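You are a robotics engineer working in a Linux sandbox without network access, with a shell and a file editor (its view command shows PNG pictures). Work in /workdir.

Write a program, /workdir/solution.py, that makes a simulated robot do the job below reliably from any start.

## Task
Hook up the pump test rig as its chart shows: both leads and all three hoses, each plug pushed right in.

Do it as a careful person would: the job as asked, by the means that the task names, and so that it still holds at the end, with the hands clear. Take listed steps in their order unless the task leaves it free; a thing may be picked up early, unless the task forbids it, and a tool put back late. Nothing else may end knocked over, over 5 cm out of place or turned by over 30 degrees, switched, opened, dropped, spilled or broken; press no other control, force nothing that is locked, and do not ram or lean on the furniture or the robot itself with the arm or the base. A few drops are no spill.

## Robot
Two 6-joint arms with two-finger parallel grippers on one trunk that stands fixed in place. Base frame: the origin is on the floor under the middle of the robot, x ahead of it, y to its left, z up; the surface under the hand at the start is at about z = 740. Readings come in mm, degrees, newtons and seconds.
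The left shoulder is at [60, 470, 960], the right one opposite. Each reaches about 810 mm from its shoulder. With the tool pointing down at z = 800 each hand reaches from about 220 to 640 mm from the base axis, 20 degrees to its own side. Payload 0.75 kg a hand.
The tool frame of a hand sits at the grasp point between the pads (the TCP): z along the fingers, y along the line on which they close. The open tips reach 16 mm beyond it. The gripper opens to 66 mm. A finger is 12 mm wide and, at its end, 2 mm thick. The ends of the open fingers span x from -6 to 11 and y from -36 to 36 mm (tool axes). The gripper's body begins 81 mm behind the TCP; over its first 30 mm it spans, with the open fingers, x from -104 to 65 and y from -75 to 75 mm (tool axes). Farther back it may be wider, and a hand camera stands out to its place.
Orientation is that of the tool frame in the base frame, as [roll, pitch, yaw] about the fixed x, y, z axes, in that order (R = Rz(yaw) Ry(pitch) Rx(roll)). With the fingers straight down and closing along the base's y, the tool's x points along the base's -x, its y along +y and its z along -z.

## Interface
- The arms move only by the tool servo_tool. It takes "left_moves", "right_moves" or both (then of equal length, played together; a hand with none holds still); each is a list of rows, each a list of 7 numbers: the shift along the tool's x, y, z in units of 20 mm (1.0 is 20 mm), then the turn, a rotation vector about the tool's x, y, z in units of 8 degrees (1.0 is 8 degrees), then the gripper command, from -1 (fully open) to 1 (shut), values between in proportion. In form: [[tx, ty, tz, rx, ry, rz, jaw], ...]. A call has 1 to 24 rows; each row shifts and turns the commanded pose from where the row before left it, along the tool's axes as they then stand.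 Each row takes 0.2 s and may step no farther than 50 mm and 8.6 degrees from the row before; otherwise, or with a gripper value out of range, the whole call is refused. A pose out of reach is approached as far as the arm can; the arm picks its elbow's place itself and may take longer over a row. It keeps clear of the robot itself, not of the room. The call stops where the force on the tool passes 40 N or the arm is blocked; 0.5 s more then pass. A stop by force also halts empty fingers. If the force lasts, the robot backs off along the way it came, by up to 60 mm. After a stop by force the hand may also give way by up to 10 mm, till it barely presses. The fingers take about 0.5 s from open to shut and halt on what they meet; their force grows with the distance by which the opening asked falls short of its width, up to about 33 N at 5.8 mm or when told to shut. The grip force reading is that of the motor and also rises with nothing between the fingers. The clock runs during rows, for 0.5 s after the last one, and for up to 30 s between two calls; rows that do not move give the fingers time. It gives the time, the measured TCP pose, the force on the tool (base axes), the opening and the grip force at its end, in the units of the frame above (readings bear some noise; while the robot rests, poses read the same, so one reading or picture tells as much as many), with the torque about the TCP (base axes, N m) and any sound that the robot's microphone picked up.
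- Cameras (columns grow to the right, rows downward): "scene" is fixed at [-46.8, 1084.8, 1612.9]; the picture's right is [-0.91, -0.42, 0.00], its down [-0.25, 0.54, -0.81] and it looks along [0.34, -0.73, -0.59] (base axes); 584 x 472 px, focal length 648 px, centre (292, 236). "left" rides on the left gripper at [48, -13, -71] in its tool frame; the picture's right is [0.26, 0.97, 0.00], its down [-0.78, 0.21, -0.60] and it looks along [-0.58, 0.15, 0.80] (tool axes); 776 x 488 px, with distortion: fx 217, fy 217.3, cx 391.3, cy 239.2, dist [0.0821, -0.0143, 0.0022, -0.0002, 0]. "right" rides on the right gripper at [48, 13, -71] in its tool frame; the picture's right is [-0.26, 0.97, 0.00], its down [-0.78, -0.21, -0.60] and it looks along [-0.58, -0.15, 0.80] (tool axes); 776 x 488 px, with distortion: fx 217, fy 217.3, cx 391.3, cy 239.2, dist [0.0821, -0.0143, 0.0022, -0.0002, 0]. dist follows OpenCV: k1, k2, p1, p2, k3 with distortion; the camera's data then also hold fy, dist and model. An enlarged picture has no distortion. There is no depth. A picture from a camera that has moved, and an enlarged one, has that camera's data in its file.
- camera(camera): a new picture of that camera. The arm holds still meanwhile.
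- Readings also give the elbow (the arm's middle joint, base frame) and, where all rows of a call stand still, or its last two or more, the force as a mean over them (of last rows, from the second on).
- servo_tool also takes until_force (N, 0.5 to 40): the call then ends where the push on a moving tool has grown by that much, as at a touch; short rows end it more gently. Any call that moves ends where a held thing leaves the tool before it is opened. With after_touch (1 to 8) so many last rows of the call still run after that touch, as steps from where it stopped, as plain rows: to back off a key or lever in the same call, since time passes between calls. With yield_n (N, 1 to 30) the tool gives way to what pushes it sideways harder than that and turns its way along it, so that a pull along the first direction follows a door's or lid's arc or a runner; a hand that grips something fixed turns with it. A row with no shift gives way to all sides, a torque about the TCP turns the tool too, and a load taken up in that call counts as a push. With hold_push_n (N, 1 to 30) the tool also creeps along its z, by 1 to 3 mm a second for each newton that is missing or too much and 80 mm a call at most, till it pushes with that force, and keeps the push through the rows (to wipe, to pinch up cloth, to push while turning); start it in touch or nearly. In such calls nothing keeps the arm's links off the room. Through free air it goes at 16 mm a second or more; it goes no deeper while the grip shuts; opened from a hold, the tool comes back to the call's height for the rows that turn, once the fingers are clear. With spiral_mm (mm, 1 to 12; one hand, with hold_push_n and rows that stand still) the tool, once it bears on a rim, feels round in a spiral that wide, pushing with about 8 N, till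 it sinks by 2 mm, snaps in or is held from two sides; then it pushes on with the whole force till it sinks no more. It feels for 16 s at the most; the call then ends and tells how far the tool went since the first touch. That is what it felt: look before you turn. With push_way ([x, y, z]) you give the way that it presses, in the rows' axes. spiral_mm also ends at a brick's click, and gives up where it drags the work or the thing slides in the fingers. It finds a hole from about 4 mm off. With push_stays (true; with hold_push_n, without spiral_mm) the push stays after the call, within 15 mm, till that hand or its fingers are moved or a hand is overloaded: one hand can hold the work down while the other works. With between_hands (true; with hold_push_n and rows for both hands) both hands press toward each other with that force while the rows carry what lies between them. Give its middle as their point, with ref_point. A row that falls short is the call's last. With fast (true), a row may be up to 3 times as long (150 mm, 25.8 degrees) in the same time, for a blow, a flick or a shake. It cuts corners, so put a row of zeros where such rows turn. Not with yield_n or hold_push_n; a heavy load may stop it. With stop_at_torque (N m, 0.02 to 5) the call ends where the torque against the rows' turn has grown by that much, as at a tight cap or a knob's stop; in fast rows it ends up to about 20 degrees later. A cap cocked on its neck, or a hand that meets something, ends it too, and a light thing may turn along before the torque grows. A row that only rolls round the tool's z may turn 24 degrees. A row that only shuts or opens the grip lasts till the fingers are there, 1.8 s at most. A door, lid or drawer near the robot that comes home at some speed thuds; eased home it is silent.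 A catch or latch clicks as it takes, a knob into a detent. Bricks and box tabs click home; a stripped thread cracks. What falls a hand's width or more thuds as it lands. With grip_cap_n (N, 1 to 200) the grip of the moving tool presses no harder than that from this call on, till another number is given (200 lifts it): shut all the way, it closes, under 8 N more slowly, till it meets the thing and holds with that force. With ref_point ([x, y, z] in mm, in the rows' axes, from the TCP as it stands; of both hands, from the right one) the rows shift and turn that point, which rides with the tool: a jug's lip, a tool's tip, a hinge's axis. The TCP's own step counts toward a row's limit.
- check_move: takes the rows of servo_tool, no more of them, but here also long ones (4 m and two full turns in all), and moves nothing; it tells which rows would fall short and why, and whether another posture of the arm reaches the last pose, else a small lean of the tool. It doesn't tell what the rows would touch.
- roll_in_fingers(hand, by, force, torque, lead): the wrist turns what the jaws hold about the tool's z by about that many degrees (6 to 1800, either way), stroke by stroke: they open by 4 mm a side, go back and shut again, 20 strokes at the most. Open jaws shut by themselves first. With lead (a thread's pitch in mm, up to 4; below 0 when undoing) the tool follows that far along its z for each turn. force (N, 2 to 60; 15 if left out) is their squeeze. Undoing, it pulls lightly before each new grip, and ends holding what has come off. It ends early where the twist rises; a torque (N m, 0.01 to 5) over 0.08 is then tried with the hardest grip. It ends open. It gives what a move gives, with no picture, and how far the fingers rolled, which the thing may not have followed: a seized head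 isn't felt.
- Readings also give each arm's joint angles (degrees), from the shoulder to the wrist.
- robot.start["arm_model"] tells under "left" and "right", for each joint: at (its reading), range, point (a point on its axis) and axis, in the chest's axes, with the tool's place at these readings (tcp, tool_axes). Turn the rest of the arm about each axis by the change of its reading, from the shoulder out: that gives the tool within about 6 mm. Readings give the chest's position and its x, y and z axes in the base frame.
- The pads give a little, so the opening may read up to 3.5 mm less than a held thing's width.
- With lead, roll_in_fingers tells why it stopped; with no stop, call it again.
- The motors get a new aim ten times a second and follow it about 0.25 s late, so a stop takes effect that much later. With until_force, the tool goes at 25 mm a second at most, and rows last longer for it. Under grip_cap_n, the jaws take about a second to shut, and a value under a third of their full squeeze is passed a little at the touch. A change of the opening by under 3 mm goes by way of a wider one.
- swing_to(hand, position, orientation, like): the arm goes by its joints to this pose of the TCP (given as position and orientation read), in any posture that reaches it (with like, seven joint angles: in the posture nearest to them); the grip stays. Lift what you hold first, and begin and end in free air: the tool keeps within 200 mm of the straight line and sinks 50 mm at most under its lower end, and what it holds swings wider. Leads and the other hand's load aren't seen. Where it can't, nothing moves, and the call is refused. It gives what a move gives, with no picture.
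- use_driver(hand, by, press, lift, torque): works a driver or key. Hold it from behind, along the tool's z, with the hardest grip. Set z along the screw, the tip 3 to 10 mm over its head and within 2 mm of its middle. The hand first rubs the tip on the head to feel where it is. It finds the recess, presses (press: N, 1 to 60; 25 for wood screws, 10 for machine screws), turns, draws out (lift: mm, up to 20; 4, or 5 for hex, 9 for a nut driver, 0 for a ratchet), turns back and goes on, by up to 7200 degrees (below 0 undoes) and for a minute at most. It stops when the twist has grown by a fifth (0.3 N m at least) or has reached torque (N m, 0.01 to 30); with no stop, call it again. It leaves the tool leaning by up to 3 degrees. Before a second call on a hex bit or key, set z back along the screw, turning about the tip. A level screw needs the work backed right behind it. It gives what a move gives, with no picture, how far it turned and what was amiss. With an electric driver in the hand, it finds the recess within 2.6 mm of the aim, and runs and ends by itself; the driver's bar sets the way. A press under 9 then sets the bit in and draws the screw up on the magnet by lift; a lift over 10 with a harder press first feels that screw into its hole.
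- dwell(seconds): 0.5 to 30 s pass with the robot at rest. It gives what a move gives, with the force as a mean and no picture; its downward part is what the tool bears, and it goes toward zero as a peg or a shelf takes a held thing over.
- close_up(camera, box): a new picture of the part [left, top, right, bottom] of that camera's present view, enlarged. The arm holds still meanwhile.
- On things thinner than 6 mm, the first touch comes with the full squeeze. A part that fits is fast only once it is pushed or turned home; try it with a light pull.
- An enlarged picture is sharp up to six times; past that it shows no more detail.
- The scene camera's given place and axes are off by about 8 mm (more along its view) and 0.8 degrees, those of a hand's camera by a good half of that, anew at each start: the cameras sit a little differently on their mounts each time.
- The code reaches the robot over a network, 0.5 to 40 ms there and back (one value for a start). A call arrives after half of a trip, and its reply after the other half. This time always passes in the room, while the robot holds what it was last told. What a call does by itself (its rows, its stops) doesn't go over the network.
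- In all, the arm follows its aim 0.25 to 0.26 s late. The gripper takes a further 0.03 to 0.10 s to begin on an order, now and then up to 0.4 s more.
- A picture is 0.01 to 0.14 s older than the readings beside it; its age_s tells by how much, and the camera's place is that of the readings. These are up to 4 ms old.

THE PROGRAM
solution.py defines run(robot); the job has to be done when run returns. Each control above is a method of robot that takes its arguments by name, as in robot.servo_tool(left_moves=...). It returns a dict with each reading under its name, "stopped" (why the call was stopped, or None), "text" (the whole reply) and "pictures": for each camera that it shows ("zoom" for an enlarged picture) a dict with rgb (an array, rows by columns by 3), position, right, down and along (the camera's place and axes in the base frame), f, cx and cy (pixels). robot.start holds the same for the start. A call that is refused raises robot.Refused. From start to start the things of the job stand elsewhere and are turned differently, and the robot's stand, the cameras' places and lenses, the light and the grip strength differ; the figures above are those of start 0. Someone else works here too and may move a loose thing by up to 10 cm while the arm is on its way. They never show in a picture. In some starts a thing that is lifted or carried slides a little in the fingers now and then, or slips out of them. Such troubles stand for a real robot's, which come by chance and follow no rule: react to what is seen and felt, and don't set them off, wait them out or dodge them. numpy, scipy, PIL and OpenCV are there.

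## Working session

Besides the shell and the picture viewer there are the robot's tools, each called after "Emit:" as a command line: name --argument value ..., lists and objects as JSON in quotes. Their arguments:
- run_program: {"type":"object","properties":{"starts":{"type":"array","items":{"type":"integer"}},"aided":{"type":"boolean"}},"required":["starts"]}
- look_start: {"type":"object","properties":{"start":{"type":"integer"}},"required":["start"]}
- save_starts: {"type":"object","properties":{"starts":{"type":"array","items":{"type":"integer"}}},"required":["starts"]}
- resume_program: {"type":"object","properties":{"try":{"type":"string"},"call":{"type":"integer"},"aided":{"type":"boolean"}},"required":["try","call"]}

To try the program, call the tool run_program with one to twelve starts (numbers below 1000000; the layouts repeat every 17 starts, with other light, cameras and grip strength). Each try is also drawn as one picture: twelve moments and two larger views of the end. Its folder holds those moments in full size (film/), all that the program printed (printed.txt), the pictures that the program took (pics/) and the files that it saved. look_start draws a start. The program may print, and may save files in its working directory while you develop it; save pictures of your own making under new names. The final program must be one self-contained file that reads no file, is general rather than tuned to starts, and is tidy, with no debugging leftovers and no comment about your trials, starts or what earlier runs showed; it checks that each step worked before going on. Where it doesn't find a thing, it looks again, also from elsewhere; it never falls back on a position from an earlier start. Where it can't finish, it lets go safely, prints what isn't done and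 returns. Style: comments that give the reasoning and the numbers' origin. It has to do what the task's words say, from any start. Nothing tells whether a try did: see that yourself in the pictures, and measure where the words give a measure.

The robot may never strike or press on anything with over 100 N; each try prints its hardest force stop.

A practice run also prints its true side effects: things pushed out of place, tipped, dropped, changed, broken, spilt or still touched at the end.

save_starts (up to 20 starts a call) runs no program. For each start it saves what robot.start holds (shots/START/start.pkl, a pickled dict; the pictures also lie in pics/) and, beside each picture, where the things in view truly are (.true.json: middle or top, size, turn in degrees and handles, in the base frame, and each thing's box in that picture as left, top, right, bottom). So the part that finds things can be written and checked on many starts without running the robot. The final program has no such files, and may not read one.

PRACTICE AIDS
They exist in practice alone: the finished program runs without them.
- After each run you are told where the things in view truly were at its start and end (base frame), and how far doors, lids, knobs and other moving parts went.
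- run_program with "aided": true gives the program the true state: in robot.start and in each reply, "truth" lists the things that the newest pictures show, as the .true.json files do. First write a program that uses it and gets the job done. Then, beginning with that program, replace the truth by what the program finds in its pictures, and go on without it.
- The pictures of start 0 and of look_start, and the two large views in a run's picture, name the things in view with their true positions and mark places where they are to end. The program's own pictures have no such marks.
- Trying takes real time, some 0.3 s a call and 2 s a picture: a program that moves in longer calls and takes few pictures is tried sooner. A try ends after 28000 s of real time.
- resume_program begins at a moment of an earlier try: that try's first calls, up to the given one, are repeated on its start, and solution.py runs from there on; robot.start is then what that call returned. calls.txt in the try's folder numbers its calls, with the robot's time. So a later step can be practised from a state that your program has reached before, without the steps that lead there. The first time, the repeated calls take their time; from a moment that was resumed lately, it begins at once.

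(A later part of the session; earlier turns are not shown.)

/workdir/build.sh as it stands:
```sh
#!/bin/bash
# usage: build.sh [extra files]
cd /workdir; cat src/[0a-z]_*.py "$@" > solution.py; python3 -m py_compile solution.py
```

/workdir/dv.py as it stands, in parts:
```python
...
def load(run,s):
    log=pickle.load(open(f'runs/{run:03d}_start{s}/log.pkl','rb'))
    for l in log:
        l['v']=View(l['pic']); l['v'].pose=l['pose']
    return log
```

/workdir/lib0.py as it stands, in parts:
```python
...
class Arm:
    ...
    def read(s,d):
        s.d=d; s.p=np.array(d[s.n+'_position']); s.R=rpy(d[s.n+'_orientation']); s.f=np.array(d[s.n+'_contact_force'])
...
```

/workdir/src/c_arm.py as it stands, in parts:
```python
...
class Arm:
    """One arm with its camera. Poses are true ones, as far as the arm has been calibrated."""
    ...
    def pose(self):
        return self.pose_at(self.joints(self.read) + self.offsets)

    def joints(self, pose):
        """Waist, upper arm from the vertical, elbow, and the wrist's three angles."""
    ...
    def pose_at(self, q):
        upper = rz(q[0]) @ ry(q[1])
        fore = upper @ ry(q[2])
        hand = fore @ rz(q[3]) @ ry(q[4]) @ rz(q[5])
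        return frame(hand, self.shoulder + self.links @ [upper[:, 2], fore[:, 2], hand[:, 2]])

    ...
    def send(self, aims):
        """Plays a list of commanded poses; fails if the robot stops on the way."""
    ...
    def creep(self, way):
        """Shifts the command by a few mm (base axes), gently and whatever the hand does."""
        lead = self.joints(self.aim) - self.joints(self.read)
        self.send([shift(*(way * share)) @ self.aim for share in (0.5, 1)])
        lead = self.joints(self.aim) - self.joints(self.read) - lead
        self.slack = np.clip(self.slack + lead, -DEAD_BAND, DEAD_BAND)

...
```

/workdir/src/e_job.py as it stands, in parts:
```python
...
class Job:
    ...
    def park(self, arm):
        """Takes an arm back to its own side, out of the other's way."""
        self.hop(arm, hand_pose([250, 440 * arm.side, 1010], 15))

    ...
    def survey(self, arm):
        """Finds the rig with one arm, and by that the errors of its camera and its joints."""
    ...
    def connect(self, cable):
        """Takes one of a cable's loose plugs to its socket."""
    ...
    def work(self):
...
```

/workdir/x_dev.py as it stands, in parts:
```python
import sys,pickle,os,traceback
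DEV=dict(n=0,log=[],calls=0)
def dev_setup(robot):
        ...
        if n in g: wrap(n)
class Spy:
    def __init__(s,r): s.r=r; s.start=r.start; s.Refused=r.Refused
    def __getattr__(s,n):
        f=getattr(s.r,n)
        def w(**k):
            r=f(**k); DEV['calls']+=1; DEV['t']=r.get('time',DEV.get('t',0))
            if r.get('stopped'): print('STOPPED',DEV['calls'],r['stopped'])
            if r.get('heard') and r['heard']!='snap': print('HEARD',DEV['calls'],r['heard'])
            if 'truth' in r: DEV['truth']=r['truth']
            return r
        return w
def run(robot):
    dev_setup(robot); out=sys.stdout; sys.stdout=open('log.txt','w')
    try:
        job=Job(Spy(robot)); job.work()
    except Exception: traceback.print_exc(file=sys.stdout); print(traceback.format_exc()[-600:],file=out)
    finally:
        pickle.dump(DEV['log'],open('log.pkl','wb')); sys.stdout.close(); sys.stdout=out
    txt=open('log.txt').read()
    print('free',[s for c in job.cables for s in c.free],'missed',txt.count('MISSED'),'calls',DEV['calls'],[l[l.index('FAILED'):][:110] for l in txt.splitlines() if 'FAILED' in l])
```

```bash
cd /workdir && grep -n "" runs/012_start1/log.txt | sed -n 1,230p | cut -c1-200
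```

```text
1:right [569.7 182.8 789.7   0.    0.    0.6] [-0.   0.5 -0.3 -0.   0.9 -6.1] [8, 10, 4, 7]
2:left [568.4 174.6 792.5   0.    0.   -0.2] [ 0.  -0.5  0.5 -1.6  0.9 -2.9] [10, 10, 3, 8]
3:[1 t=47 c=25][6 t=52 c=27][11 t=56 c=29][16 t=68 c=32]red [(0.88, array([-100.,  201.,  -44.]), -19), (0.87, array([-78., 268., -44.]), -19)]
4:black [(0.87, array([-89.,  64., -45.]), 33), (0.87, array([-128.,  123.,  -44.]), 33)]
5:blue [(0.86, array([-39., -91., -44.]), 13), (0.85, array([-54., -23., -43.]), 12)]
6:yellow [(0.88, array([-142., -284.,  -44.]), -15), (0.87, array([-123., -214.,  -45.]), -15)]
7:green [(0.87, array([-107., -344.,  -44.]), -4), (0.86, array([-111., -415.,  -44.]), -3)]
8:[21 t=78 c=35]blue [(0.88, array([-53., -24., -45.]), 12), (0.87, array([-38., -93., -45.]), 12)]
9:== blue PUMP IN [(12.9, 30, 0, 'left')]
10:[22 t=81 c=37] refit 1.0 [-0.3 -0.9  1.3 -1.1  0.5  0.1] 748.8
11: off [ 0.5 -1.2  0.9] [ 0.1 -1.4  1.6]
12: grip 15.9
13:[23 t=91 c=44] held 0.84 [-0.3  0.2  1.5  0.   0.   0.1] 15.9
14:[24 t=91 c=45] socket 0.92 [1.2 0.5 0.8]
15:    [ 2.  -0.1 -0.9] [-11.1  -1.    0.5] [-3.2  3.3  0.4] 15.9 
16:    [ 2.   0.7 -0.3] [-9.2 -0.2 -0.4] [-3.3  3.4  0.6] 15.9 
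17:    [2.  0.1 0.3] [-7.   0.1 -0.3] [-4.2  2.5  0.2] 15.9 
18:    [ 2.  -0.1  0.2] [-5.1 -0.8 -0.5] [-2.6  2.5  0.9] 15.9 
19:    [2.  0.6 0.3] [-3.1 -0.6 -0.4] [-3.4  3.7  1.8] 15.9 
20:    [2.  0.4 0.3] [-1.1  0.7 -0.1] [-2.1  2.3  1.2] 15.9 
21:    [ 2.5 -0.5  0.1] [ 0.9 -0.4  0.7] [-3.8  3.6  0.5] 15.9 
22:    [ 2.5  0.  -0. ] [ 2.8 -0.8  0.4] [-4.7  3.8  1. ] 15.9 
23:    [ 2.5  0.  -0. ] [ 4.5 -0.8  0.1] [-7.6  4.5  3.1] 15.9 
24:    [ 2.5  0.  -0. ] [ 6.6 -0.8  0.1] [-7.5  5.4  3.1] 15.9 
25:    [ 2.5  0.  -0. ] [ 8.6 -0.7  0.3] [-9.5  6.3  4.6] 15.9 
26:    [ 2.5  0.  -0. ] [ 9.6 -0.7  0.3] [-14.1   8.5   6.9] 15.9 
27:    [ 2.5  0.  -0. ] [10.3 -0.9 -0.1] [-14.4  10.1   7.5] 15.9 
28:    [2.5 0.  0. ] [10.7 -1.3 -1.1] [-19.8  10.8   8.6] 16.0 
29:    [2.5 0.  0. ] [11.4 -1.3 -2.3] [-22.1  12.8  10.3] 16.0 
30:    [2.5 0.  0. ] [11.9 -1.1 -3. ] [-24.7  14.9  12. ] 16.0 
31:    [2.5 0.  0. ] [12.5 -1.4 -3.9] [-27.1  16.6  12.7] 16.2 
32:STOPPED 64 stopped in row 2 (left hand): the force on the tool passed its limit at 40 N (the readings are from after the stop); the commanded pose is now the measured one
33:FAILED blue: stopped in row 2 (left hand): the force on the tool passed its limit at 40 N (the readings are from after the stop); the commanded pose is now the measured one
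34:[25 t=120 c=70]blue [(0.87, array([-52., -26., -44.]), 7), (0.87, array([-38., -94., -45.]), 9)]
35:== blue TANK FEED [(6.8, 40, -20, 'left')]
36:[26 t=123 c=72] refit 1.0 [ 0.  -0.3  1.6 -0.6  0.4 -0.2] 749.2
37: off [ 0.3 -0.   0.6] [-4.   2.5  3.1]
38: grip 15.6
39:[27 t=133 c=79] held 0.81 [-0.7  0.1  1.4  0.1 -0.3  0.1] 15.6
40:[28 t=133 c=80] socket 0.5 [0.7 0.  0.7]
41:    [ 2.  -1.8  4.6] [-15.2   2.3  -5. ] [ 0.6 -0.6 -2. ] 15.6 
42:    [ 2.  -1.6  3.5] [-14.2   1.1  -3.1] [ 0.1 -0.7 -2.7] 15.6 
43:    [ 2.  -0.7  2.2] [-12.2   1.2  -0.9] [-0.9 -0.9 -2.4] 15.6 
44:    [ 2.  -0.8  0.6] [-9.7 -1.9  3. ] [-0.2  0.2 -2. ] 15.6 
45:    [ 2.   1.3 -2.1] [-7.1 -2.1  5.1] [-1.1  1.4 -1.5] 15.6 
46:    [ 2.   1.5 -3.6] [-3.5 -5.6  9.7] [-2.9  4.1  0.3] 15.6 
47:    [ 2.   4.  -6.8] [-0.2 -3.5  6.4] [-3.4  2.8  1.4] 15.6 
48:    [ 2.  -2.   2.1] [-10.3   3.3  -3.3] [ 0.1 -0.7 -2.5] 15.6 
49:    [ 2.  -2.3  2.3] [-9.9  0.5 -0.7] [ 0.2  0.7 -2.4] 15.6 
50:    [ 2.  -0.4  0.5] [-8.6 -2.6  2.3] [-1.2  1.6 -0.8] 15.6 
51:    [ 2.   1.8 -1.6] [-7.7 -4.6  3.5] [-2.3  2.3 -2. ] 15.6 
52:    [ 2.   3.3 -2.5] [-6.5 -5.7  4.3] [-1.5  1.8  0.8] 15.6 
53:    [ 2.  4. -3.] [-2.9 -6.   6.3] [0.1 0.6 1.3] 15.6 
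54:    [ 2.   4.2 -4.4] [ 0.3 -4.5  5.5] [-1.  0.  2.] 15.6 
55:    [ 2.  -2.9  3.8] [-13.8   5.4  -5.3] [-0.2  0.7 -2.2] 15.6 
56:    [ 2.  -3.7  3.7] [-11.8   0.2  -0.1] [ 0.1  0.4 -1.9] 15.6 
57:    [ 2.  -0.1  0.1] [-10.6  -2.6   2.3] [-0.7  0.6 -1.8] 15.6 
58:    [ 2.   1.8 -1.6] [-9.6 -5.8  4.7] [-2.1  1.9 -0.4] 15.6 
59:    [ 2.   4.1 -3.3] [-7.7 -7.2  5.6] [-0.3 -1.1 -0.3] 15.6 
60:    [ 2.   5.  -3.9] [-3.1 -5.8  7.4] [ 1.3 -1.5  0.4] 15.6 
61:    [ 2.   4.1 -5.2] [-0.7 -2.8  4.8] [0.3 0.5 0.7] 15.6 
62:    [ 2.5  2.  -3.4] [-0.1  1.4 -0.8] [-1.8  2.4  1.2] 15.6 
63:    [ 2.5 -1.   0.6] [ 1.3  0.1 -1.6] [-4.   3.7  1.2] 15.6 
64:    [ 2.5 -0.   0. ] [ 1.7 -0.2 -2. ] [-7.8  7.2  4.2] 15.6 
65:    [2.5 0.  0. ] [ 1.9 -0.5 -2. ] [-10.6   9.6   5.1] 15.6 
66:    [-7.2  1.2 -3.6] [ 2.2 -0.8 -3.1] [-2.6 -0.9  5.5] 15.6 
67: MISSED
68:[29 t=164 c=112] held 0.84 [-0.1  0.1  0.5  0.1 -2.1  0.3] 15.6
69:[30 t=164 c=113] socket 0.55 [0.5 0.2 0.1]
70:    [ 2.  -1.8  3.8] [-13.    1.   -3.1] [-0.4 -0.2 -2.4] 15.6 
71:    [ 2.  -0.7  2.2] [-10.3  -0.1   0.1] [ 0.  -0.4 -2.1] 15.6 
72:    [ 2.   0.1 -0.1] [-6.8 -1.9  3.8] [-1.   0.7 -1.6] 15.6 
73:    [ 2.   1.3 -2.7] [-5.1 -3.1  5.9] [-2.5  1.7 -1.4] 15.6 
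74:    [ 2.   2.2 -4.1] [-1.2 -6.3 10.1] [-3.7  4.7  2.5] 15.6 
75:    [ 2.  -1.5  2. ] [-11.8   2.9  -3.5] [ 1.6 -1.3 -3.2] 15.6 
76:    [ 2.  -2.   2.4] [-11.2   0.3  -0.9] [-0.9  1.2 -1.7] 15.6 
77:    [ 2.  -0.2  0.6] [-9.5 -3.8  2.9] [-1.2  0.6 -2. ] 15.6 
78:    [ 2.   2.7 -2. ] [-9.2 -5.3  3.2] [-0.7  0.  -0.6] 15.6 
79:    [ 2.   3.7 -2.2] [-5.4 -4.4  5. ] [ 1.  -2.6  0.6] 15.6 
80:    [ 2.   3.1 -3.5] [-3.  -4.3  6.2] [-0.1 -0.9  1.2] 15.6 
81:    [ 2.   3.  -4.3] [-1.4 -1.8  3.4] [-2.3  1.9  1.6] 15.6 
82:    [ 2.  -1.6  2.9] [-12.8   3.9  -4.9] [ 0.9 -0.4 -2.3] 15.6 
83:    [ 2.  -2.8  3.5] [-12.6   2.1  -2.8] [-0.8  0.6 -2.1] 15.6 
84:    [ 2.  -1.5  2. ] [-11.2  -1.9   0.9] [-1.1  0.1 -1.8] 15.6 
85:    [ 2.   1.3 -0.6] [-10.1  -4.2   2.7] [-0.9  1.1 -0.3] 15.6 
86:    [ 2.   2.9 -1.9] [-8.  -4.2  4.1] [-1.7  2.  -1. ] 15.6 
87:    [ 2.   2.9 -2.9] [-5.3 -4.   5.5] [-2.3  3.4 -0.3] 15.6 
88:    [ 2.   2.8 -3.9] [-2.8 -4.1  6.4] [-3.7  5.1  1.6] 15.6 
89:    [ 2.   2.8 -4.5] [-0.9 -0.9  1.8] [-3.7  4.1  1.3] 15.6 
90:    [ 2.5  0.6 -1.3] [ 2.  -0.9  1.1] [-4.5  5.4  1.5] 15.6 
91:    [ 2.5  0.  -0. ] [ 3.4 -0.7  0.7] [-6.2  6.9  2.9] 15.6 
92:    [ 2.5  0.  -0. ] [ 5.2 -0.8  0.5] [-9.5  8.9  3.7] 15.6 
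93:    [ 2.5  0.  -0. ] [ 7.6 -0.6  0.6] [-9.3  8.9  3.8] 15.6 
94:    [ 2.5  0.  -0. ] [ 9.  -0.8  0.5] [-10.8  10.3   5.6] 15.6 
95:    [ 2.5  0.  -0. ] [ 9.7 -0.9 -0.9] [-15.5  14.2   6.4] 15.6 
96:    [2.5 0.  0. ] [10.1 -1.  -1.9] [-18.2  15.3   8. ] 15.7 
97:    [2.5 0.  0. ] [10.7 -1.3 -3.7] [-21.   17.8   9.3] 15.7 
98:    [2.5 0.  0. ] [11.2 -1.2 -4.6] [-23.8  22.2  10.9] 15.7 
99:    [2.5 0.  0. ] [11.8 -1.3 -5.6] [-26.6  23.7  12.2] 15.7 
100:STOPPED 147 stopped in row 2 (left hand): the force on the tool passed its limit at 40 N (the readings are from after the stop); the commanded pose is now the measured one
101:FAILED blue: stopped in row 2 (left hand): the force on the tool passed its limit at 40 N (the readings are from after the stop); the commanded pose is now the measured one
102:[31 t=209 c=153]black [(0.88, array([-129.,  123.,  -44.]), 33), (0.86, array([-90.,  64., -45.]), 33)]
103:== black TIMER OUT [(11.4, 30, 10, 'left')]
104:[32 t=214 c=155] refit 0.99 [ 0.8 -1.   0.8  1.9 -0.2 -0.3] 748.9
105: off [ 0.7 -1.   1.2] [-1.4  1.8  1.3]
106: grip 14.8
107:[33 t=225 c=162] held 1.0 [-0.8  0.1  1.  -0.8 -0.9 -0.2] 14.8
108:[34 t=225 c=163] socket 0.78 [1.2 0.1 1.2]
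109:    [ 2.   1.1 -1.5] [-9.8 -0.9  0.5] [-3.4  0.3  0.3] 14.8 
110:    [ 2.   0.6 -0.3] [-7.7 -0.5  0.2] [-2.7  0.8  0.2] 14.8 
111:    [ 2.   0.3 -0.1] [-5.3  0.2 -0.4] [-3.5  1.   0.8] 14.8 
112:    [ 2.  -0.2  0.3] [-3.8 -0.4 -0.9] [-4.   1.   0.7] 14.8 
113:    [2.  0.3 0.6] [-1.7  0.1  0.2] [-2.9  1.5  1.1] 14.8 
114:    [ 2.5 -0.1 -0.1] [ 0.5 -0.8  0.3] [-4.   1.5  2. ] 14.8 
115:    [ 2.5  0.  -0. ] [ 2.2 -1.1  0.4] [-6.6  1.6  3.7] 14.8 
116:    [ 2.5  0.  -0. ] [ 3.6 -1.   0. ] [-8.4  1.3  3.9] 14.8 
117:    [ 2.5  0.  -0. ] [ 4.4 -0.8  0.1] [-10.8   2.    5. ] 14.8 
118:    [ 2.5  0.  -0. ] [ 6.9 -0.9  0.1] [-12.8   2.1   6.1] 14.8 
119:    [ 2.5  0.  -0. ] [ 9.7 -0.8  0.2] [-11.2   1.6   6. ] 14.8 snap
120:    [ 2.5  0.  -0. ] [10.  -0.7 -0. ] [-18.4   2.3   9.5] 14.8 
121:    [-5.5 -0.4  0.3] [ 9.9 -0.8  0.1] [-9.7 -0.6  7.4] 14.8 
122:[35 t=245 c=182]black [(0.88, array([-79.,  45., -44.]), -19)]
123:== black PUMP POWER [(7.1, 20, 0, 'left')]
124:[36 t=248 c=184] refit 0.79 [ 0.6 -0.4 -0.   2.2 -0.   0.1] 748.1
125: off [-0.1  0.6  0.1] [-4.5  2.7  6. ]
126: grip 14.9
127:[37 t=258 c=191] held 1.0 [-0.2  0.1  1.9 -0.4 -0.8 -0.6] 14.9
128:[38 t=258 c=192] socket 0.99 [1.2 0.7 0.9]
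129:    [2.  0.2 1.2] [-12.8  -0.8  -0.6] [-3.6  2.5  0.6] 14.8 
130:    [2.  0.6 0.4] [-10.8  -0.    0.2] [-4.1  2.1  1.3] 14.8 
131:    [ 2.   0.  -0.1] [-8.8 -0.8  0.6] [-4.9  2.5  0.5] 14.8 
132:    [ 2.   0.6 -0.4] [-6.9 -0.  -0.3] [-4.3  2.4  0.8] 14.8 
133:    [2.  0.  0.2] [-4.5 -0.6 -0.2] [-4.7  2.5  0.8] 14.8 
134:    [2.  0.4 0.1] [-2.9  0.1 -0.5] [-4.6  2.4 -0.2] 14.8 
135:    [ 2.  -0.1  0.3] [-0.5 -0.9  0.5] [-4.5  2.7  1.2] 14.8 
136:    [ 2.5  0.6 -0.3] [ 0.9 -1.   0.2] [-5.3  3.6  1.9] 14.8 
137:    [ 2.5  0.  -0. ] [ 1.8 -1.   0.2] [-8.3  3.5  3.3] 14.8 
138:    [ 2.5  0.  -0. ] [ 3.2 -0.9  0.2] [-9.5  4.2  4. ] 14.8 
139:    [ 2.5  0.  -0. ] [ 4.3 -1.  -0. ] [-11.7   5.6   6.2] 14.8 
140:    [2.5 0.  0. ] [ 5.4 -1.4 -0.2] [-15.2   6.9   7.3] 14.8 
141:    [2.5 0.  0. ] [ 8.6 -1.2 -0.3] [-13.5   6.1   5.5] 14.8 snap
142:    [2.5 0.  0. ] [ 9.3 -1.3 -0.5] [-15.    6.3   6.1] 14.8 
143:    [-7.5 -0.7 -0.2] [ 9.5 -1.4 -0.7] [-5.3  1.4  7.6] 14.8 
144:[39 t=281 c=213]red [(0.88, array([-101.,  201.,  -44.]), -19), (0.88, array([-78., 268., -44.]), -19)]
145:== red TIMER IN [(2.8, 20, 0, 'left')]
146:[40 t=284 c=215] refit 1.0 [ 1.6 -1.5  0.6 -0.  -0.   0.2] 748.7
147: off [ 0.6 -0.4  0.4] [0.4 0.2 1.5]
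148: grip 14.9
149:[41 t=295 c=222] held 0.83 [-0.3  0.1  1.4 -0.6  0.7 -0.2] 14.9
150:[42 t=295 c=223] socket 0.74 [ 1.2 -0.4  1.4]
151:    [2.  0.8 0.7] [-12.1  -0.9  -0.5] [-3.  -0.1  0.7] 14.9 
152:    [2.  0.6 0.3] [-9.8  0.1  0.4] [-3.8 -0.5  0.9] 14.9 
153:    [ 2.  -0.1 -0.3] [-8.2  0.6  0.1] [-3.6  0.8  0.6] 14.9 
154:    [ 2.  -0.4 -0.1] [-6.1  0.2 -0.6] [-4.1  0.4  0. ] 14.9 
155:    [ 2.  -0.2  0.4] [-4.4  0.1 -0.3] [-3.7 -0.2  1.2] 14.9 
156:    [ 2.  -0.1  0.2] [-1.9 -0.1 -0.1] [-3.4  0.   0.8] 14.9 
157:    [2.5 0.1 0.1] [-0.5 -0.8  0.2] [-4.2 -0.9  0.6] 14.9 
158:    [ 2.5  0.6 -0.1] [ 1.8 -0.8  0.2] [-6.1  0.2  2.8] 14.9 
159:    [ 2.5  0.  -0. ] [ 3.3 -0.9  0.4] [-8.6  0.2  4.3] 14.9 
160:    [ 2.5  0.  -0. ] [ 4.9 -0.8  0.1] [-12.2   0.8   6. ] 14.9 
161:    [ 2.5  0.  -0. ] [ 5.6 -0.8 -0.2] [-14.    0.3   7.2] 14.9 
162:    [2.5 0.  0. ] [ 9.6 -0.7 -0.2] [-12.5   0.6   7.1] 14.8 snap
163:    [2.5 0.  0. ] [ 9.7 -0.7 -0.4] [-15.8   0.5   9.6] 14.8 
164:    [-5.8 -0.9  0. ] [ 9.8 -0.7 -0.5] [-8.6 -0.2 10.2] 14.8 
165:[43 t=315 c=243]red [(0.88, array([-100.,  198.,  -42.]), -11)]
166:== red SUPPLY OUT [(1.8, 15, 0, 'left')]
167:[44 t=318 c=245] refit 0.77 [-1.8 -0.9  2.9 -1.   0.2 -0.2] 752.9
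168: off [ 0.  -1.8  0.1] [ 0.6 -0.5  1.5]
169: grip 15.1
170:[45 t=328 c=252] held 0.82 [ 2.8  0.1 -2.  -0.6 -0.5  0.2] 15.1
171:[46 t=328 c=253] socket 0.66 [0.9 0.7 0.9]
172:    [ 2.   2.1 -1.4] [-9.9 -1.2  0.2] [-4.   1.6  1.1] 15.1 
173:    [ 2.   0.8 -0.2] [-8.1 -0.4  0.1] [-3.8  1.   1.4] 15.1 
174:    [ 2.   0.3 -0.1] [-5.6  0.2  0.2] [-3.5  1.9  0.6] 15.1 
175:    [ 2.  -0.1 -0.2] [-3.4 -0.5  0.4] [-3.2  0.7  0.8] 15.1 
176:    [ 2.   0.3 -0.3] [-1.2  0.2 -0.4] [-4.4  2.3  0.6] 15.1 
177:    [ 2.5 -0.2  0.3] [ 0.2 -1.   0.3] [-4.6  1.4  1.7] 15.1 
178:    [ 2.5  0.  -0. ] [ 1.8 -1.1  0.1] [-6.9  2.8  2.2] 15.1 
179:    [ 2.5  0.  -0. ] [ 2.7 -0.9  0.3] [-9.7  3.3  4.8] 15.1 
180:    [ 2.5  0.  -0. ] [ 4.1 -1.1  0.2] [-11.3   4.2   6.1] 15.1 
181:    [ 2.5  0.  -0. ] [ 4.7 -1.  -0.1] [-11.7   4.5   5.7] 15.0 
182:    [2.5 0.  0. ] [ 8.3 -1.1 -0.3] [-12.3   4.9   5.4] 15.0 snap
183:    [2.5 0.  0. ] [ 9.2 -1.2 -0.1] [-15.6   4.9   7.7] 15.0 
184:    [-6.8 -1.   0.4] [ 9.3 -1.3 -0.3] [-4.1  1.   7. ] 15.0 
185:[47 t=354 c=273]green [(0.87, array([-107., -344.,  -44.]), -4), (0.87, array([-112., -415.,  -44.]), -4)]
186:== green GAUGE OUT [(10.6, 40, 0, 'right')]
187:[48 t=358 c=275] refit 1.0 [-0.6  2.1  0.6  0.5  1.4  0.2] 746.2
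188: off [0.  1.1 0.3] [-1.4 -1.7  1.8]
189: grip 15.7
190:[49 t=368 c=282] held 0.78 [-0.1  0.   0.9 -0.2 -0.3 -0.1] 15.7
191:[50 t=368 c=283] socket 0.95 [ 0.6 -0.2  0.7]
192:    [2.  0.  2.7] [-11.8   0.6  -0.7] [-0.7  0.3 -3.5] 15.7 
193:    [ 2.  -0.4  0.5] [-9.   1.2  1.3] [-1.1 -0.1 -2.1] 15.7 
194:    [ 2.  -0.9 -0.9] [-6.9  0.   2.6] [-1.3 -0.3 -1.6] 15.7 
195:    [ 2.  -0.  -1.8] [-4.4 -0.1  4. ] [-1.3 -0.7 -0.5] 15.7 
196:    [ 2.   0.1 -2.8] [-1.7  1.8  7. ] [-3.7 -1.1  2. ] 15.7 
197:    [ 2.   0.1 -0. ] [-10.5  -0.1  -0.1] [ 1.7  1.9 -1.7] 15.7 
198:    [2.  0.1 0. ] [-11.1   0.2  -1.1] [-1.2  0.3 -1.4] 15.7 
199:    [ 2.  -0.1  0.8] [-10.4   0.9  -0.2] [-2.2 -0.8 -0.5] 15.7 
200:    [ 2.  -0.6  0.2] [-8.6  2.1  2.1] [-1.5 -1.  -0.4] 15.7 
201:    [ 2.  -1.4 -1.4] [-6.   0.8  2.6] [-2.7 -0.8  0.6] 15.7 
202:    [ 2.  -0.5 -1.8] [-3.9  0.7  4.4] [-3.6 -1.6  1.5] 15.7 
203:    [ 2.  -0.5 -3. ] [-1.7  0.1  1.2] [-3.1 -1.2  2. ] 15.7 
204:    [ 2.5 -0.1 -0.9] [ 1.1  0.9 -0.2] [-3.6 -3.2  1.3] 15.7 
205:    [ 2.5 -0.   0. ] [ 3.3 -0.2 -0.2] [-5.3 -2.6  2.9] 15.7 
206:    [2.5 0.  0. ] [ 4.7 -0.2 -0.3] [-8.8 -3.7  4.8] 15.7 
207:    [2.5 0.  0. ] [ 7.  -0.2 -0.3] [-7.4 -3.4  3.1] 15.7 
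208:    [2.5 0.  0. ] [ 8.6 -0.4 -0.3] [-11.2  -5.1   6. ] 15.7 
209:    [2.5 0.  0. ] [ 9.4 -0.3 -0.5] [-14.3  -7.    7.4] 15.7 
210:    [2.5 0.  0. ] [10.2  0.1 -1.5] [-18.3  -7.3   8.6] 15.7 
211:    [ 2.5 -0.   0. ] [10.6  0.  -2.2] [-21.3  -9.2  11.3] 15.7 
212:    [ 2.5 -0.   0. ] [11.   0.1 -3.5] [-25.7 -10.3  13. ] 15.8 
213:    [ 2.5 -0.   0. ] [11.8  0.1 -5. ] [-29.2 -12.5  14.7] 15.8 
214:    [ 2.5 -0.   0. ] [12.3  0.1 -5.6] [-31.3 -12.1  15.7] 15.8 
215:    [-12.8   0.7  -4.6] [12.9  0.  -5.5] [-13.6  -4.2  11.5] 15.7 
216: MISSED
217:[51 t=397 c=312] held 0.8 [-1.4 -0.   1.8  0.4 -2.3  0.3] 15.7
218:[52 t=397 c=313] socket 1.0 [ 1.  -0.1  0.3]
219:    [2.  1.1 2.1] [-13.2  -0.2  -0.2] [-0.6 -1.  -1.9] 15.7 
220:    [2.  0.1 0.1] [-11.1  -0.3   1.7] [-1.   1.1 -2.1] 15.7 
221:    [ 2.   0.2 -1.2] [-7.7  0.9  4.5] [-2.  -1.1 -0.6] 15.7 
222:    [ 2.  -0.6 -3.2] [-4.5  1.2  7.2] [-2.8 -1.3  1.7] 15.7 
223:    [ 2.  -0.8 -5. ] [-2.5  0.2  3.8] [-2.8 -2.1  1.4] 15.7 
224:    [ 2.  -0.1 -2.6] [-0.3  0.7  1.4] [-3.3 -1.8  2.4] 15.7 
225:    [2.  0.6 0.9] [-11.8  -1.3  -2.2] [ 1.   0.  -2.6] 15.7 
226:    [2.  0.9 1.5] [-11.7  -1.   -1.5] [ 0.1 -0.4 -1.8] 15.7 
227:    [2.  0.7 1. ] [-9.8  0.3  0.8] [-1.9 -0.3 -2.2] 15.7 
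228:    [ 2.  -0.2 -0.5] [-8.2  1.9  2.3] [-1.7 -1.7 -1.4] 15.7 
229:    [ 2.  -1.3 -1.6] [-5.5  3.1  5.1] [-2.3 -1.3  0.4] 15.7 
230:    [ 2.  -2.2 -3.6] [-2.7  1.6  5.6] [-2.3 -0.9  1.6] 15.7 
```

```bash
cd /workdir && grep -n "==\|FAILED\|snap\|MISSED" runs/012_start1/log.txt | sed -n 14,80p | cut -c1-150; python3 - <<'E'
import pickle,numpy as np
np.set_printoptions(precision=2, suppress=True, linewidth=200)
log=pickle.load(open('runs/011_start1/log.pkl','rb'))
for n,P,mode,tr in [l for l in log if l[2]=='B'][::4]:
    print(n,P,mode,tr[0][1])
    for i,(e,q,r,a) in enumerate(tr): print('  ',e,'lag',a-q,'dq',q-tr[max(i-1,0)][1])
E
```

```text
186:== green GAUGE OUT [(10.6, 40, 0, 'right')]
216: MISSED
243: MISSED
268: MISSED
270:FAILED green: the plug has slid too far in the fingers
272:== green TANK RETURN [(5.3, 20, 10, 'right')]
298:FAILED green: stopped in row 2 (right hand): the force on the tool passed its limit at 40 N (the readings are from after the stop); the commanded 
300:== yellow GAUGE IN [(11.0, 40, 0, 'right')]
333:    [ 2.5 -0.  -0. ] [13.8  0.2  0.1] [-13.7  -6.7   6.5] 16.0 snap
337:== yellow PUMP OUT [(-3.9, 40, 30, 'right')]
368: MISSED
403:FAILED yellow: stopped in row 2 (right hand): the force on the tool passed its limit at 40 N (the readings are from after the stop); the commanded
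405:== yellow PUMP OUT [(-3.7, 40, 30, 'right')]
442:FAILED yellow: stopped in row 2 (right hand): the force on the tool passed its limit at 40 N (the readings are from after the stop); the commanded
444:== blue PUMP IN [(13.2, 35, 0, 'left')]
470: MISSED
498: MISSED
521: MISSED
547: MISSED
548:FAILED blue: the plug didn't snap in
550:== blue TANK FEED [(6.8, 40, -20, 'left')]
589:FAILED blue: stopped in row 2 (left hand): the force on the tool passed its limit at 40 N (the readings are from after the stop); the commanded po
591:== green GAUGE OUT [(10.6, 40, 0, 'right')]
620: MISSED
648: MISSED
650:FAILED green: the plug has slid too far in the fingers
652:== green TANK RETURN [(6.0, 25, 0, 'right')]
675:    [ 2.5 -0.   0. ] [14.3  0.5 -2.9] [-25.6 -17.4  10.3] 16.0 snap
679:== green GAUGE OUT [(10.6, 40, 0, 'right')]
681:FAILED green: the plug doesn't show where it was seen
683:== yellow PUMP OUT []
684:FAILED yellow: no arm reaches both the plug and its socket
686:== yellow PUMP OUT []
687:FAILED yellow: no arm reaches both the plug and its socket
689:== blue PUMP IN [(13.2, 35, 0, 'left')]
711:    [2.5 0.  0. ] [14.7 -1.4 -2.2] [-21.9  14.4  10. ] 16.2 snap
715:== blue TANK FEED [(5.3, 30, -20, 'left')]
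740:FAILED blue: stopped in row 2 (left hand): the force on the tool passed its limit at 40 N (the readings are from after the stop); the commanded po
742:== blue TANK FEED [(5.5, 30, -20, 'left')]
768:FAILED blue: stopped in row 2 (left hand): the force on the tool passed its limit at 40 N (the readings are from after the stop); the commanded po
770:== yellow PUMP OUT []
771:FAILED yellow: no arm reaches both the plug and its socket
773:== yellow PUMP OUT []
774:FAILED yellow: no arm reaches both the plug and its socket
776:== green GAUGE OUT [(10.6, 40, 0, 'right')]
778:FAILED green: the plug doesn't show where it was seen
780:== green GAUGE OUT [(10.6, 40, 0, 'right')]
782:FAILED green: the plug doesn't show where it was seen
right [540, -90, 960] B [ 47.5   48.44  49.05 -28.88  61.3   57.13]
   [-13.76  -0.37  -3.44] lag [-0.29  0.41 -0.35 -0.52 -0.41 -0.  ] dq [0. 0. 0. 0. 0. 0.]
   [-12.16   0.53  -2.04] lag [-0.38  0.45 -0.66 -0.35 -0.06 -0.1 ] dq [-0.06  0.1  -0.33 -0.05 -0.2  -0.2 ]
   [-9.36 -0.17  0.36] lag [-0.22  0.49 -0.53 -0.64 -0.03  0.23] dq [-0.34  0.12 -0.67  0.42  0.12 -0.63]
   [-7.36 -0.87  0.26] lag [-0.19  0.59 -0.68 -0.57 -0.04  0.18] dq [-0.18  0.28 -0.48  0.06  0.17 -0.26]
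   [-5.46  0.03 -0.44] lag [-0.23  0.51 -0.63 -0.54 -0.08  0.11] dq [-0.08  0.52 -0.78  0.1   0.19 -0.23]
   [-3.96  0.53 -0.74] lag [-0.28  0.42 -0.54 -0.62 -0.18  0.11] dq [-0.1   0.41 -0.71  0.21  0.27 -0.31]
   [-1.66  0.13 -0.44] lag [-0.26  0.43 -0.64 -0.55 -0.02  0.01] dq [-0.2   0.25 -0.47  0.06  0.01 -0.2 ]
   [ 0.84 -0.67 -0.34] lag [-0.15  0.43 -0.64 -0.66 -0.01  0.12] dq [-0.28  0.34 -0.67  0.28  0.22 -0.49]
right [450, -330, 960] B [ 27.09   6.82 109.94 -21.17  38.58  40.53]
   [-14.91  -0.6   -1.54] lag [-0.25  0.43 -1.03 -1.03  0.74  0.42] dq [0. 0. 0. 0. 0. 0.]
   [-13.01  -0.3   -0.64] lag [-0.19  0.54 -1.25 -1.05  1.09  0.37] dq [-0.18  0.08 -0.17  0.15 -0.36 -0.21]
   [-11.61  -0.4   -0.54] lag [-0.25  0.57 -1.34 -0.88  0.99  0.16] dq [-0.08  0.23 -0.29 -0.05  0.09 -0.04]
   [-9.71 -0.9  -0.54] lag [-0.14  0.58 -1.42 -0.92  1.02  0.25] dq [-0.24  0.26 -0.3   0.17 -0.04 -0.35]
   [-7.51  0.2   0.46] lag [-0.25  0.56 -1.29 -0.77  0.87  0.01] dq [ 0.02  0.31 -0.54 -0.02  0.14 -0.01]
   [-5.41 -0.3  -0.14] lag [-0.15  0.54 -1.3  -0.91  0.91  0.2 ] dq [-0.28  0.38 -0.35  0.26 -0.04 -0.44]
   [-3.61 -0.8   0.16] lag [-0.05  0.63 -1.36 -0.97  0.89  0.32] dq [-0.23  0.22 -0.32  0.18  0.02 -0.36]
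   [-1.21  0.4   0.16] lag [-0.15  0.52 -1.22 -0.85  0.81  0.05] dq [ 0.    0.47 -0.55  0.03  0.08 -0.04]
left [500, 450, 960] B [-5.56 13.98 96.92  1.9  54.39 -6.58]
   [-14.51   1.11  -2.  ] lag [-0.31  0.25 -0.66  0.32  0.09 -0.09] dq [0. 0. 0. 0. 0. 0.]
   [-12.51   0.91  -0.7 ] lag [-0.39  0.14 -0.52  0.32 -0.15 -0.06] dq [-0.    0.27 -0.6  -0.01  0.34  0.01]
   [-10.71   0.01   0.1 ] lag [-0.39  0.27 -0.64  0.42 -0.02 -0.13] dq [-0.06  0.16 -0.34 -0.11 -0.04  0.11]
   [-8.71 -0.29  0.1 ] lag [-0.34  0.27 -0.64  0.4  -0.02 -0.08] dq [-0.02  0.36 -0.45  0.    0.1  -0.02]
   [-6.81 -0.49 -0.2 ] lag [-0.28  0.28 -0.69  0.39  0.04 -0.04] dq [-0.    0.36 -0.4  -0.    0.04 -0.  ]
   [-4.61 -0.79 -0.2 ] lag [-0.19  0.26 -0.72  0.36  0.16  0.03] dq [-0.02  0.34 -0.42  0.02 -0.02 -0.03]
   [-2.71 -1.19  0.4 ] lag [-0.08  0.24 -0.57  0.43 -0.07 -0.18] dq [ 0.    0.35 -0.6  -0.08  0.34  0.25]
   [-0.81 -1.59 -0.3 ] lag [ 0.08  0.24 -0.68  0.44  0.09 -0.22] dq [-0.02  0.38 -0.36 -0.02 -0.03  0.09]
left [500, 120, 960] B [-48.48  39.24  62.94  25.46  60.12 -58.04]
   [-14.59  -0.12  -1.64] lag [ 0.43  0.32 -0.78 -0.39 -0.05  0.37] dq [0. 0. 0. 0. 0. 0.]
   [-12.29  -0.52  -0.64] lag [ 0.38  0.18 -0.52 -0.13 -0.17  0.18] dq [ 0.24  0.29 -0.7  -0.36  0.2   0.46]
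   [-10.29   0.58  -0.24] lag [ 0.34  0.23 -0.61 -0.18 -0.22  0.16] dq [ 0.23  0.14 -0.32 -0.05  0.14  0.29]
   [-8.59 -0.12  0.06] lag [ 0.35  0.46 -1.02 -0.2   0.29  0.35] dq [ 0.14  0.07 -0.11 -0.08 -0.42  0.08]
   [-6.49 -0.12  0.16] lag [ 0.32  0.41 -0.88 -0.08  0.18  0.22] dq [ 0.21  0.33 -0.6  -0.23  0.21  0.39]
   [-4.59  0.38  0.36] lag [ 0.32  0.55 -1.09 -0.2   0.31  0.31] dq [ 0.18  0.15 -0.25  0.02 -0.03  0.18]
   [-2.49 -0.42  0.26] lag [ 0.35  0.49 -0.97 -0.16  0.28  0.4 ] dq [ 0.13  0.4  -0.65 -0.13  0.13  0.18]
   [-0.09 -0.52 -0.04] lag [ 0.34  0.41 -0.86 -0.18  0.32  0.44] dq [ 0.2   0.37 -0.57 -0.11  0.1   0.3 ]
```

```bash
cd /workdir && sed -n 300,336p runs/012_start1/log.txt | cut -c1-150; sed -n 652,678p runs/012_start1/log.txt | cut -c1-150; head -70 runs/012_start1/calls.txt | tail -8 | cut -c1-300
```

```text
== yellow GAUGE IN [(11.0, 40, 0, 'right')]
[61 t=520 c=415] refit 1.0 [-1.1  1.4  2.3  2.1  1.5 -0.2] 748.1
 off [-0.1  0.6  0.6] [-2.4 -1.9  2.1]
 grip 16.0
[62 t=530 c=422] held 0.87 [-0.4  0.   0.4  0.5 -0.2 -0.3] 16.0
[63 t=530 c=423] socket 0.92 [ 0.9 -0.6  0.3]
    [ 2.  -0.2  3.2] [-13.7   1.5  -1.7] [-1.2 -0.2 -3.4] 16.0 
    [ 2.  -1.1  1.2] [-11.5  -0.7  -0.5] [-0.9 -1.1 -2.6] 16.0 
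    [2.  0.5 0.3] [-8.9  0.9  2.6] [-0.6 -0.2 -1.9] 16.0 
    [ 2.  -0.6 -1.8] [-7.1  0.1  3.6] [-1.7 -0.7 -1.2] 16.0 
    [ 2.  -0.1 -2.5] [-3.2  0.4  6.7] [-2.8 -1.8 -0.2] 16.0 
    [ 2.  -0.3 -4.7] [-0.   2.   6.5] [-2.9 -3.   1.8] 16.0 
    [2.  0.3 0.6] [-10.9  -0.5  -1.2] [ 1.3  0.9 -2.9] 16.0 
    [2.  0.4 0.8] [-11.7  -0.6  -1.6] [-1.2 -1.4 -1.3] 16.0 
    [2.  0.4 1.1] [-10.5   0.7   0.2] [-1.1  0.1 -1.9] 16.0 
    [ 2.  -0.5 -0.1] [-9.4  2.   1.3] [-1.7 -0.8 -0.7] 16.0 
    [ 2.  -1.4 -0.9] [-6.4  1.   3.1] [-2.  -1.7 -0.6] 16.0 
    [ 2.  -0.7 -2.2] [-4.9  0.5  3.8] [-2.4 -1.9  1.4] 16.0 
    [ 2.  -0.3 -2.6] [-1.2  0.9  4.9] [-3.3 -1.6  1.6] 16.0 
    [ 2.  -0.9  0.9] [-11.4   0.4  -1.4] [ 1.1  1.  -1.4] 16.0 
    [ 2.  -0.3  1. ] [-11.9   0.   -1.9] [-0.8 -0.9 -1.7] 16.0 
    [ 2.  -0.   1.3] [-11.9   0.5  -1.6] [-1.6 -0.6 -1.9] 16.0 
    [ 2.  -0.4  1.1] [-9.1  1.   0.7] [-1.6 -1.7 -1.7] 16.0 
    [ 2.  -0.7 -0.5] [-7.1 -0.2  2.2] [-1.7 -0.2 -1. ] 16.0 
    [ 2.   0.1 -1.5] [-4.3  0.7  4.6] [-2.5  0.   0.1] 16.0 
    [ 2.  -0.5 -3.3] [-1.3  1.5  6.9] [-3.2 -3.   1.7] 16.0 
    [ 2.5 -1.  -4.9] [0.8 0.9 2.6] [-2.5 -1.9  2.8] 16.0 
    [ 2.5 -0.  -0. ] [2.4 0.3 0.7] [-4.3 -2.8  1.7] 16.0 
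    [ 2.5 -0.  -0. ] [3.8 0.2 0.8] [-7.6 -4.6  2. ] 16.0 
    [ 2.5 -0.  -0. ] [6.4 0.1 0.8] [-7.9 -4.4  2.7] 16.0 
    [ 2.5 -0.  -0. ] [8.1 0.3 0.7] [-10.2  -5.8   3.6] 16.0 
    [ 2.5 -0.  -0. ] [8.9 0.1 0.6] [-12.6  -7.3   6.7] 16.0 
    [ 2.5 -0.  -0. ] [10.1  0.5  0.1] [-17.6 -10.4   8.4] 16.0 
    [ 2.5 -0.  -0. ] [13.8  0.2  0.1] [-13.7  -6.7   6.5] 16.0 snap
    [ 2.5 -0.  -0. ] [14.   0.2 -0. ] [-19.2  -9.4   9.2] 16.0 
    [-6.7  0.2 -1.3] [14.1  0.1  0.1] [-9.6 -3.6  8.7] 16.0 
[64 t=569 c=461]yellow [(0.87, array([-115., -203.,  -44.]), 34)]
== green TANK RETURN [(6.0, 25, 0, 'right')]
[97 t=1015 c=850] refit 0.95 [ 2.3  1.3  4.1  5.7 -0.4 -0.7] 751.3
 off [-1.  -0.2 -0.3] [-2.9 -1.8  2.1]
 grip 16.0
[98 t=1028 c=857] held 0.69 [ 0.   0.2 -0.4 -0.7 -6.1  0.5] 16.0
[99 t=1029 c=859] held 0.74 [ 0.   0.1  0.  -0.  -0.3  0.1] 16.0
[100 t=1029 c=860] socket 0.66 [ 1.3 -1.3  0. ]
    [ 2.  -0.1 -0.3] [-12.2   0.7   0.1] [-4.5 -4.6  1.4] 16.0 
    [ 2.  -0.5 -0.1] [-9.8  0.6 -0.3] [-6.3 -5.1  0.7] 16.0 
    [ 2.  -0.4  0.2] [-7.2  0.3  1. ] [-6.5 -4.5  0.2] 16.0 
    [ 2.  -0.2 -0.7] [-5.9 -0.6  0.1] [-5.9 -4.1  0.1] 16.0 
    [ 2.   0.5 -0.1] [-3.6 -0.1 -0.9] [-6.5 -5.3  0.8] 16.0 
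    [2.  0.1 0.6] [-1.7  0.6 -0.2] [-5.1 -4.   0. ] 16.0 
    [ 2.5 -0.4  0.1] [1.1 0.1 0.1] [-6.8 -5.3  0.1] 16.0 
    [ 2.5 -0.  -0. ] [ 3.3  0.2 -0.3] [-7.4 -5.3  1. ] 16.0 
    [ 2.5 -0.   0. ] [ 4.6 -0.  -0.5] [-8.9 -7.5  2. ] 16.0 
    [2.5 0.  0. ] [ 5.6 -0.1 -0.5] [-10.9  -9.4   2.8] 16.0 
    [2.5 0.  0. ] [ 8.5 -0.  -0.7] [-10.9  -8.7   3.1] 16.0 
    [2.5 0.  0. ] [ 9.4 -0.1 -0.8] [-14.1 -10.1   4.8] 15.9 
    [2.5 0.  0. ] [ 9.8  0.3 -0.9] [-17.8 -12.8   6.4] 15.9 
    [ 2.5 -0.   0. ] [10.6  0.5 -1.8] [-20.4 -15.4   8.1] 16.0 
    [ 2.5 -0.   0. ] [11.   0.5 -2.2] [-22.7 -16.2   8.8] 16.0 
    [ 2.5 -0.   0. ] [11.2  0.4 -2.8] [-24.4 -19.1  10.4] 16.0 
    [ 2.5 -0.   0. ] [14.3  0.5 -2.9] [-25.6 -17.4  10.3] 16.0 snap
    [ 2.5 -0.   0. ] [14.7  0.4 -2.9] [-28.8 -19.3  10.6] 16.0 
    [-12.7   0.9  -1.3] [14.7  0.5 -2.5] [-3.8 -1.1  9.5] 16.0 
[101 t=1055 c=885]green [(0.88, array([-107., -401.,  -42.]), -71)]
63 108.4 s servo_tool
64 109.7 s servo_tool
65 113.2 s servo_tool
66 114.6 s servo_tool
67 115.7 s servo_tool
68 117.1 s servo_tool
69 119.6 s servo_tool
70 119.7 s camera
```

```bash
cd /workdir && python3 - <<'E'
p='x_dev.py'; s=open(p).read()
s=s.replace("class Spy:","""    send=Arm.send
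    def logged(a,aims):
        try: send(a,aims)
        finally: DEV['moves'].append(dict(c=DEV['calls'],name=a.name,aim=a.joints(a.aim),read=a.joints(a.read),force=a.force,torque=a.reply[a.name+'_ft_torque'],n=len(aims),width=a.width,heard=a.reply.get('heard'),stopped=a.reply['stopped']))
    Arm.send=logged
class Spy:""").replace("calls=0)","calls=0,moves=[])").replace("pickle.dump(DEV['log'],open('log.pkl','wb'));","pickle.dump(DEV['log'],open('log.pkl','wb')); pickle.dump(DEV['moves'],open('moves.pkl','wb'));").replace("job=Job(Spy(robot)); job.work()","job=Job(Spy(robot)); globals().get('experiment',Job.work)(job)")
open(p,'w').write(s)
E
cat > x_k.py <<'E'
def experiment(job):
    for arm in job.arms: job.park(arm)
    for arm in job.arms: job.survey(arm)
    old=Job.let_go
    def let_go(self,arm,shape):
        if arm.width>10 and DEV.get('ok'):
            base=arm.aim; q=arm.joints(base); print('KTEST',DEV['calls'])
            # push straight in, then load one joint at a time both ways
            for j,amp in enumerate((1.5,2.0,2.5,2.5,2.5,2.5)):
                for f in (0.5,1,0.5,0,-0.5,-1,-0.5,0):
                    d=np.zeros(6); d[j]=amp*f; arm.send([arm.pose_at(q+d)]*3); print(j,f,arm.force,arm.reply.get('heard'))
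            print('PULL',DEV['calls']); p0=arm.pose[:3,3]
            for k in range(12):
                arm.creep(np.array([-2.5,0,0])); print(arm.pose[:3,3]-p0,arm.force,arm.width,arm.reply.get('heard'))
                if (arm.pose[0,3]-p0[0])<-6: break
        DEV['ok']=False
        old(self,arm,shape)
    Job.let_go=let_go
    pi=Job.push_in
    def push(self,*a):
        DEV['ok']=pi(self,*a); return DEV['ok']
    Job.push_in=push
    for c in (job.cables[1],job.cables[0]):
        try: job.connect(c)
        except Failed as e: print('FAILED',e)
E
./build.sh x_dev.py x_k.py
```

```text
(no output)
```

Emit:
run_program --starts '[1,8]' --aided true

```text
start 1: the program ran to its end; ended at 237 s after 191 calls; force stops 0; side effects: none; picture: runs/013_start1/film.png
truly, at the start (base frame, mm): red lead middle [358.0, 455.0, 743.0]; red power plug middle [482.0, 451.0, 748.0], turned -108.0 degrees; red power plug middle [460.0, 384.0, 748.0], turned -108.0 degrees; black lead middle [353.0, 198.0, 743.0]; black power plug middle [434.0, 292.0, 748.0], turned -57.0 degrees; black power plug middle [472.0, 233.0, 748.0], turned -57.0 degrees; blue hose middle [397.0, 92.0, 744.0]; blue hose plug middle [508.0, 151.0, 748.0], turned -78.0 degrees; blue hose plug middle [522.0, 83.0, 748.0], turned -78.0 degrees; yellow hose middle [314.0, -34.0, 744.0]; yellow hose plug middle [439.0, -32.0, 748.0], turned -105.0 degrees; yellow hose plug middle [420.0, -100.0, 748.0], turned -105.0 degrees; green hose middle [333.0, -191.0, 744.0]; green hose plug middle [455.0, -163.0, 748.0], turned -93.0 degrees; green hose plug middle [451.0, -233.0, 748.0], turned -93.0 degrees; cell pack middle [370.0, -355.0, 748.0], turned 0.0 degrees
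truly, at the end (base frame, mm): red lead middle [407.0, 459.0, 743.0]; red power plug middle [545.0, 413.0, 749.0], turned -118.0 degrees; red power plug middle [460.0, 381.0, 749.0], turned -101.0 degrees; black lead middle [408.0, 334.0, 743.0]; black power plug middle [550.0, 357.0, 749.0], turned -95.0 degrees; black power plug middle [482.0, 229.0, 749.0], turned -115.0 degrees; blue hose middle [397.0, 92.0, 744.0]; blue hose plug middle [508.0, 151.0, 748.0], turned -78.0 degrees; blue hose plug middle [522.0, 83.0, 748.0], turned -78.0 degrees; yellow hose middle [314.0, -34.0, 744.0]; yellow hose plug middle [439.0, -32.0, 748.0], turned -105.0 degrees; yellow hose plug middle [420.0, -100.0, 748.0], turned -105.0 degrees; green hose middle [333.0, -191.0, 744.0]; green hose plug middle [455.0, -163.0, 748.0], turned -93.0 degrees; green hose plug middle [451.0, -233.0, 748.0], turned -93.0 degrees; brown spares box right front ear middle [330.0, -521.0, 741.0], turned to -0.0 degrees (shut 90.0, open 0.0)
truly, parts that move: brown spares box right front ear turns from 90 (shut) to 0 (open) degrees: -0 at the start, -0 to -0 on the way, -0 at the end
free ['SUPPLY OUT', 'PUMP POWER', 'PUMP IN', 'TANK FEED', 'PUMP OUT', 'GAUGE IN', 'TANK RETURN', 'GAUGE OUT'] missed 0 calls 191 []

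start 8: the program ran to its end; ended at 236 s after 196 calls; force stops 0; side effects: none; picture: runs/013_start8/film.png
truly, at the start (base frame, mm): red lead middle [269.0, 248.0, 743.0]; red power plug middle [389.0, 278.0, 748.0], turned -93.0 degrees; red power plug middle [386.0, 208.0, 748.0], turned -93.0 degrees; black lead middle [317.0, 102.0, 743.0]; black power plug middle [429.0, 154.0, 748.0], turned -82.0 degrees; black power plug middle [439.0, 85.0, 748.0], turned -82.0 degrees; blue hose middle [355.0, -3.0, 744.0]; blue hose plug middle [473.0, 38.0, 748.0], turned -87.0 degrees; blue hose plug middle [477.0, -32.0, 748.0], turned -87.0 degrees; yellow hose middle [317.0, -195.0, 744.0]; yellow hose plug middle [409.0, -110.0, 748.0], turned -63.0 degrees; yellow hose plug middle [440.0, -172.0, 748.0], turned -63.0 degrees; green hose middle [349.0, -362.0, 744.0]; green hose plug middle [447.0, -284.0, 748.0], turned -67.0 degrees; green hose plug middle [473.0, -348.0, 748.0], turned -67.0 degrees
truly, at the end (base frame, mm): red lead middle [346.0, 166.0, 749.0]; red power plug middle [395.0, 286.0, 749.0], turned -51.0 degrees; red power plug middle [488.0, 175.0, 752.0], turned -74.0 degrees; black lead middle [350.0, 78.0, 745.0]; black power plug middle [430.0, 155.0, 749.0], turned -78.0 degrees; black power plug middle [489.0, 85.0, 749.0], turned -74.0 degrees; blue hose middle [355.0, -3.0, 744.0]; blue hose plug middle [473.0, 38.0, 748.0], turned -87.0 degrees; blue hose plug middle [477.0, -32.0, 748.0], turned -87.0 degrees; yellow hose middle [317.0, -195.0, 744.0]; yellow hose plug middle [409.0, -110.0, 748.0], turned -63.0 degrees; yellow hose plug middle [440.0, -172.0, 748.0], turned -63.0 degrees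; green hose middle [349.0, -362.0, 744.0]; green hose plug middle [447.0, -284.0, 748.0], turned -67.0 degrees; green hose plug middle [473.0, -348.0, 748.0], turned -67.0 degrees; cell pack middle [320.0, -455.0, 748.0], turned 0.0 degrees
free ['TIMER IN', 'TIMER OUT', 'PUMP IN', 'TANK FEED', 'PUMP OUT', 'GAUGE IN', 'TANK RETURN', 'GAUGE OUT'] missed 0 calls 196 []
```

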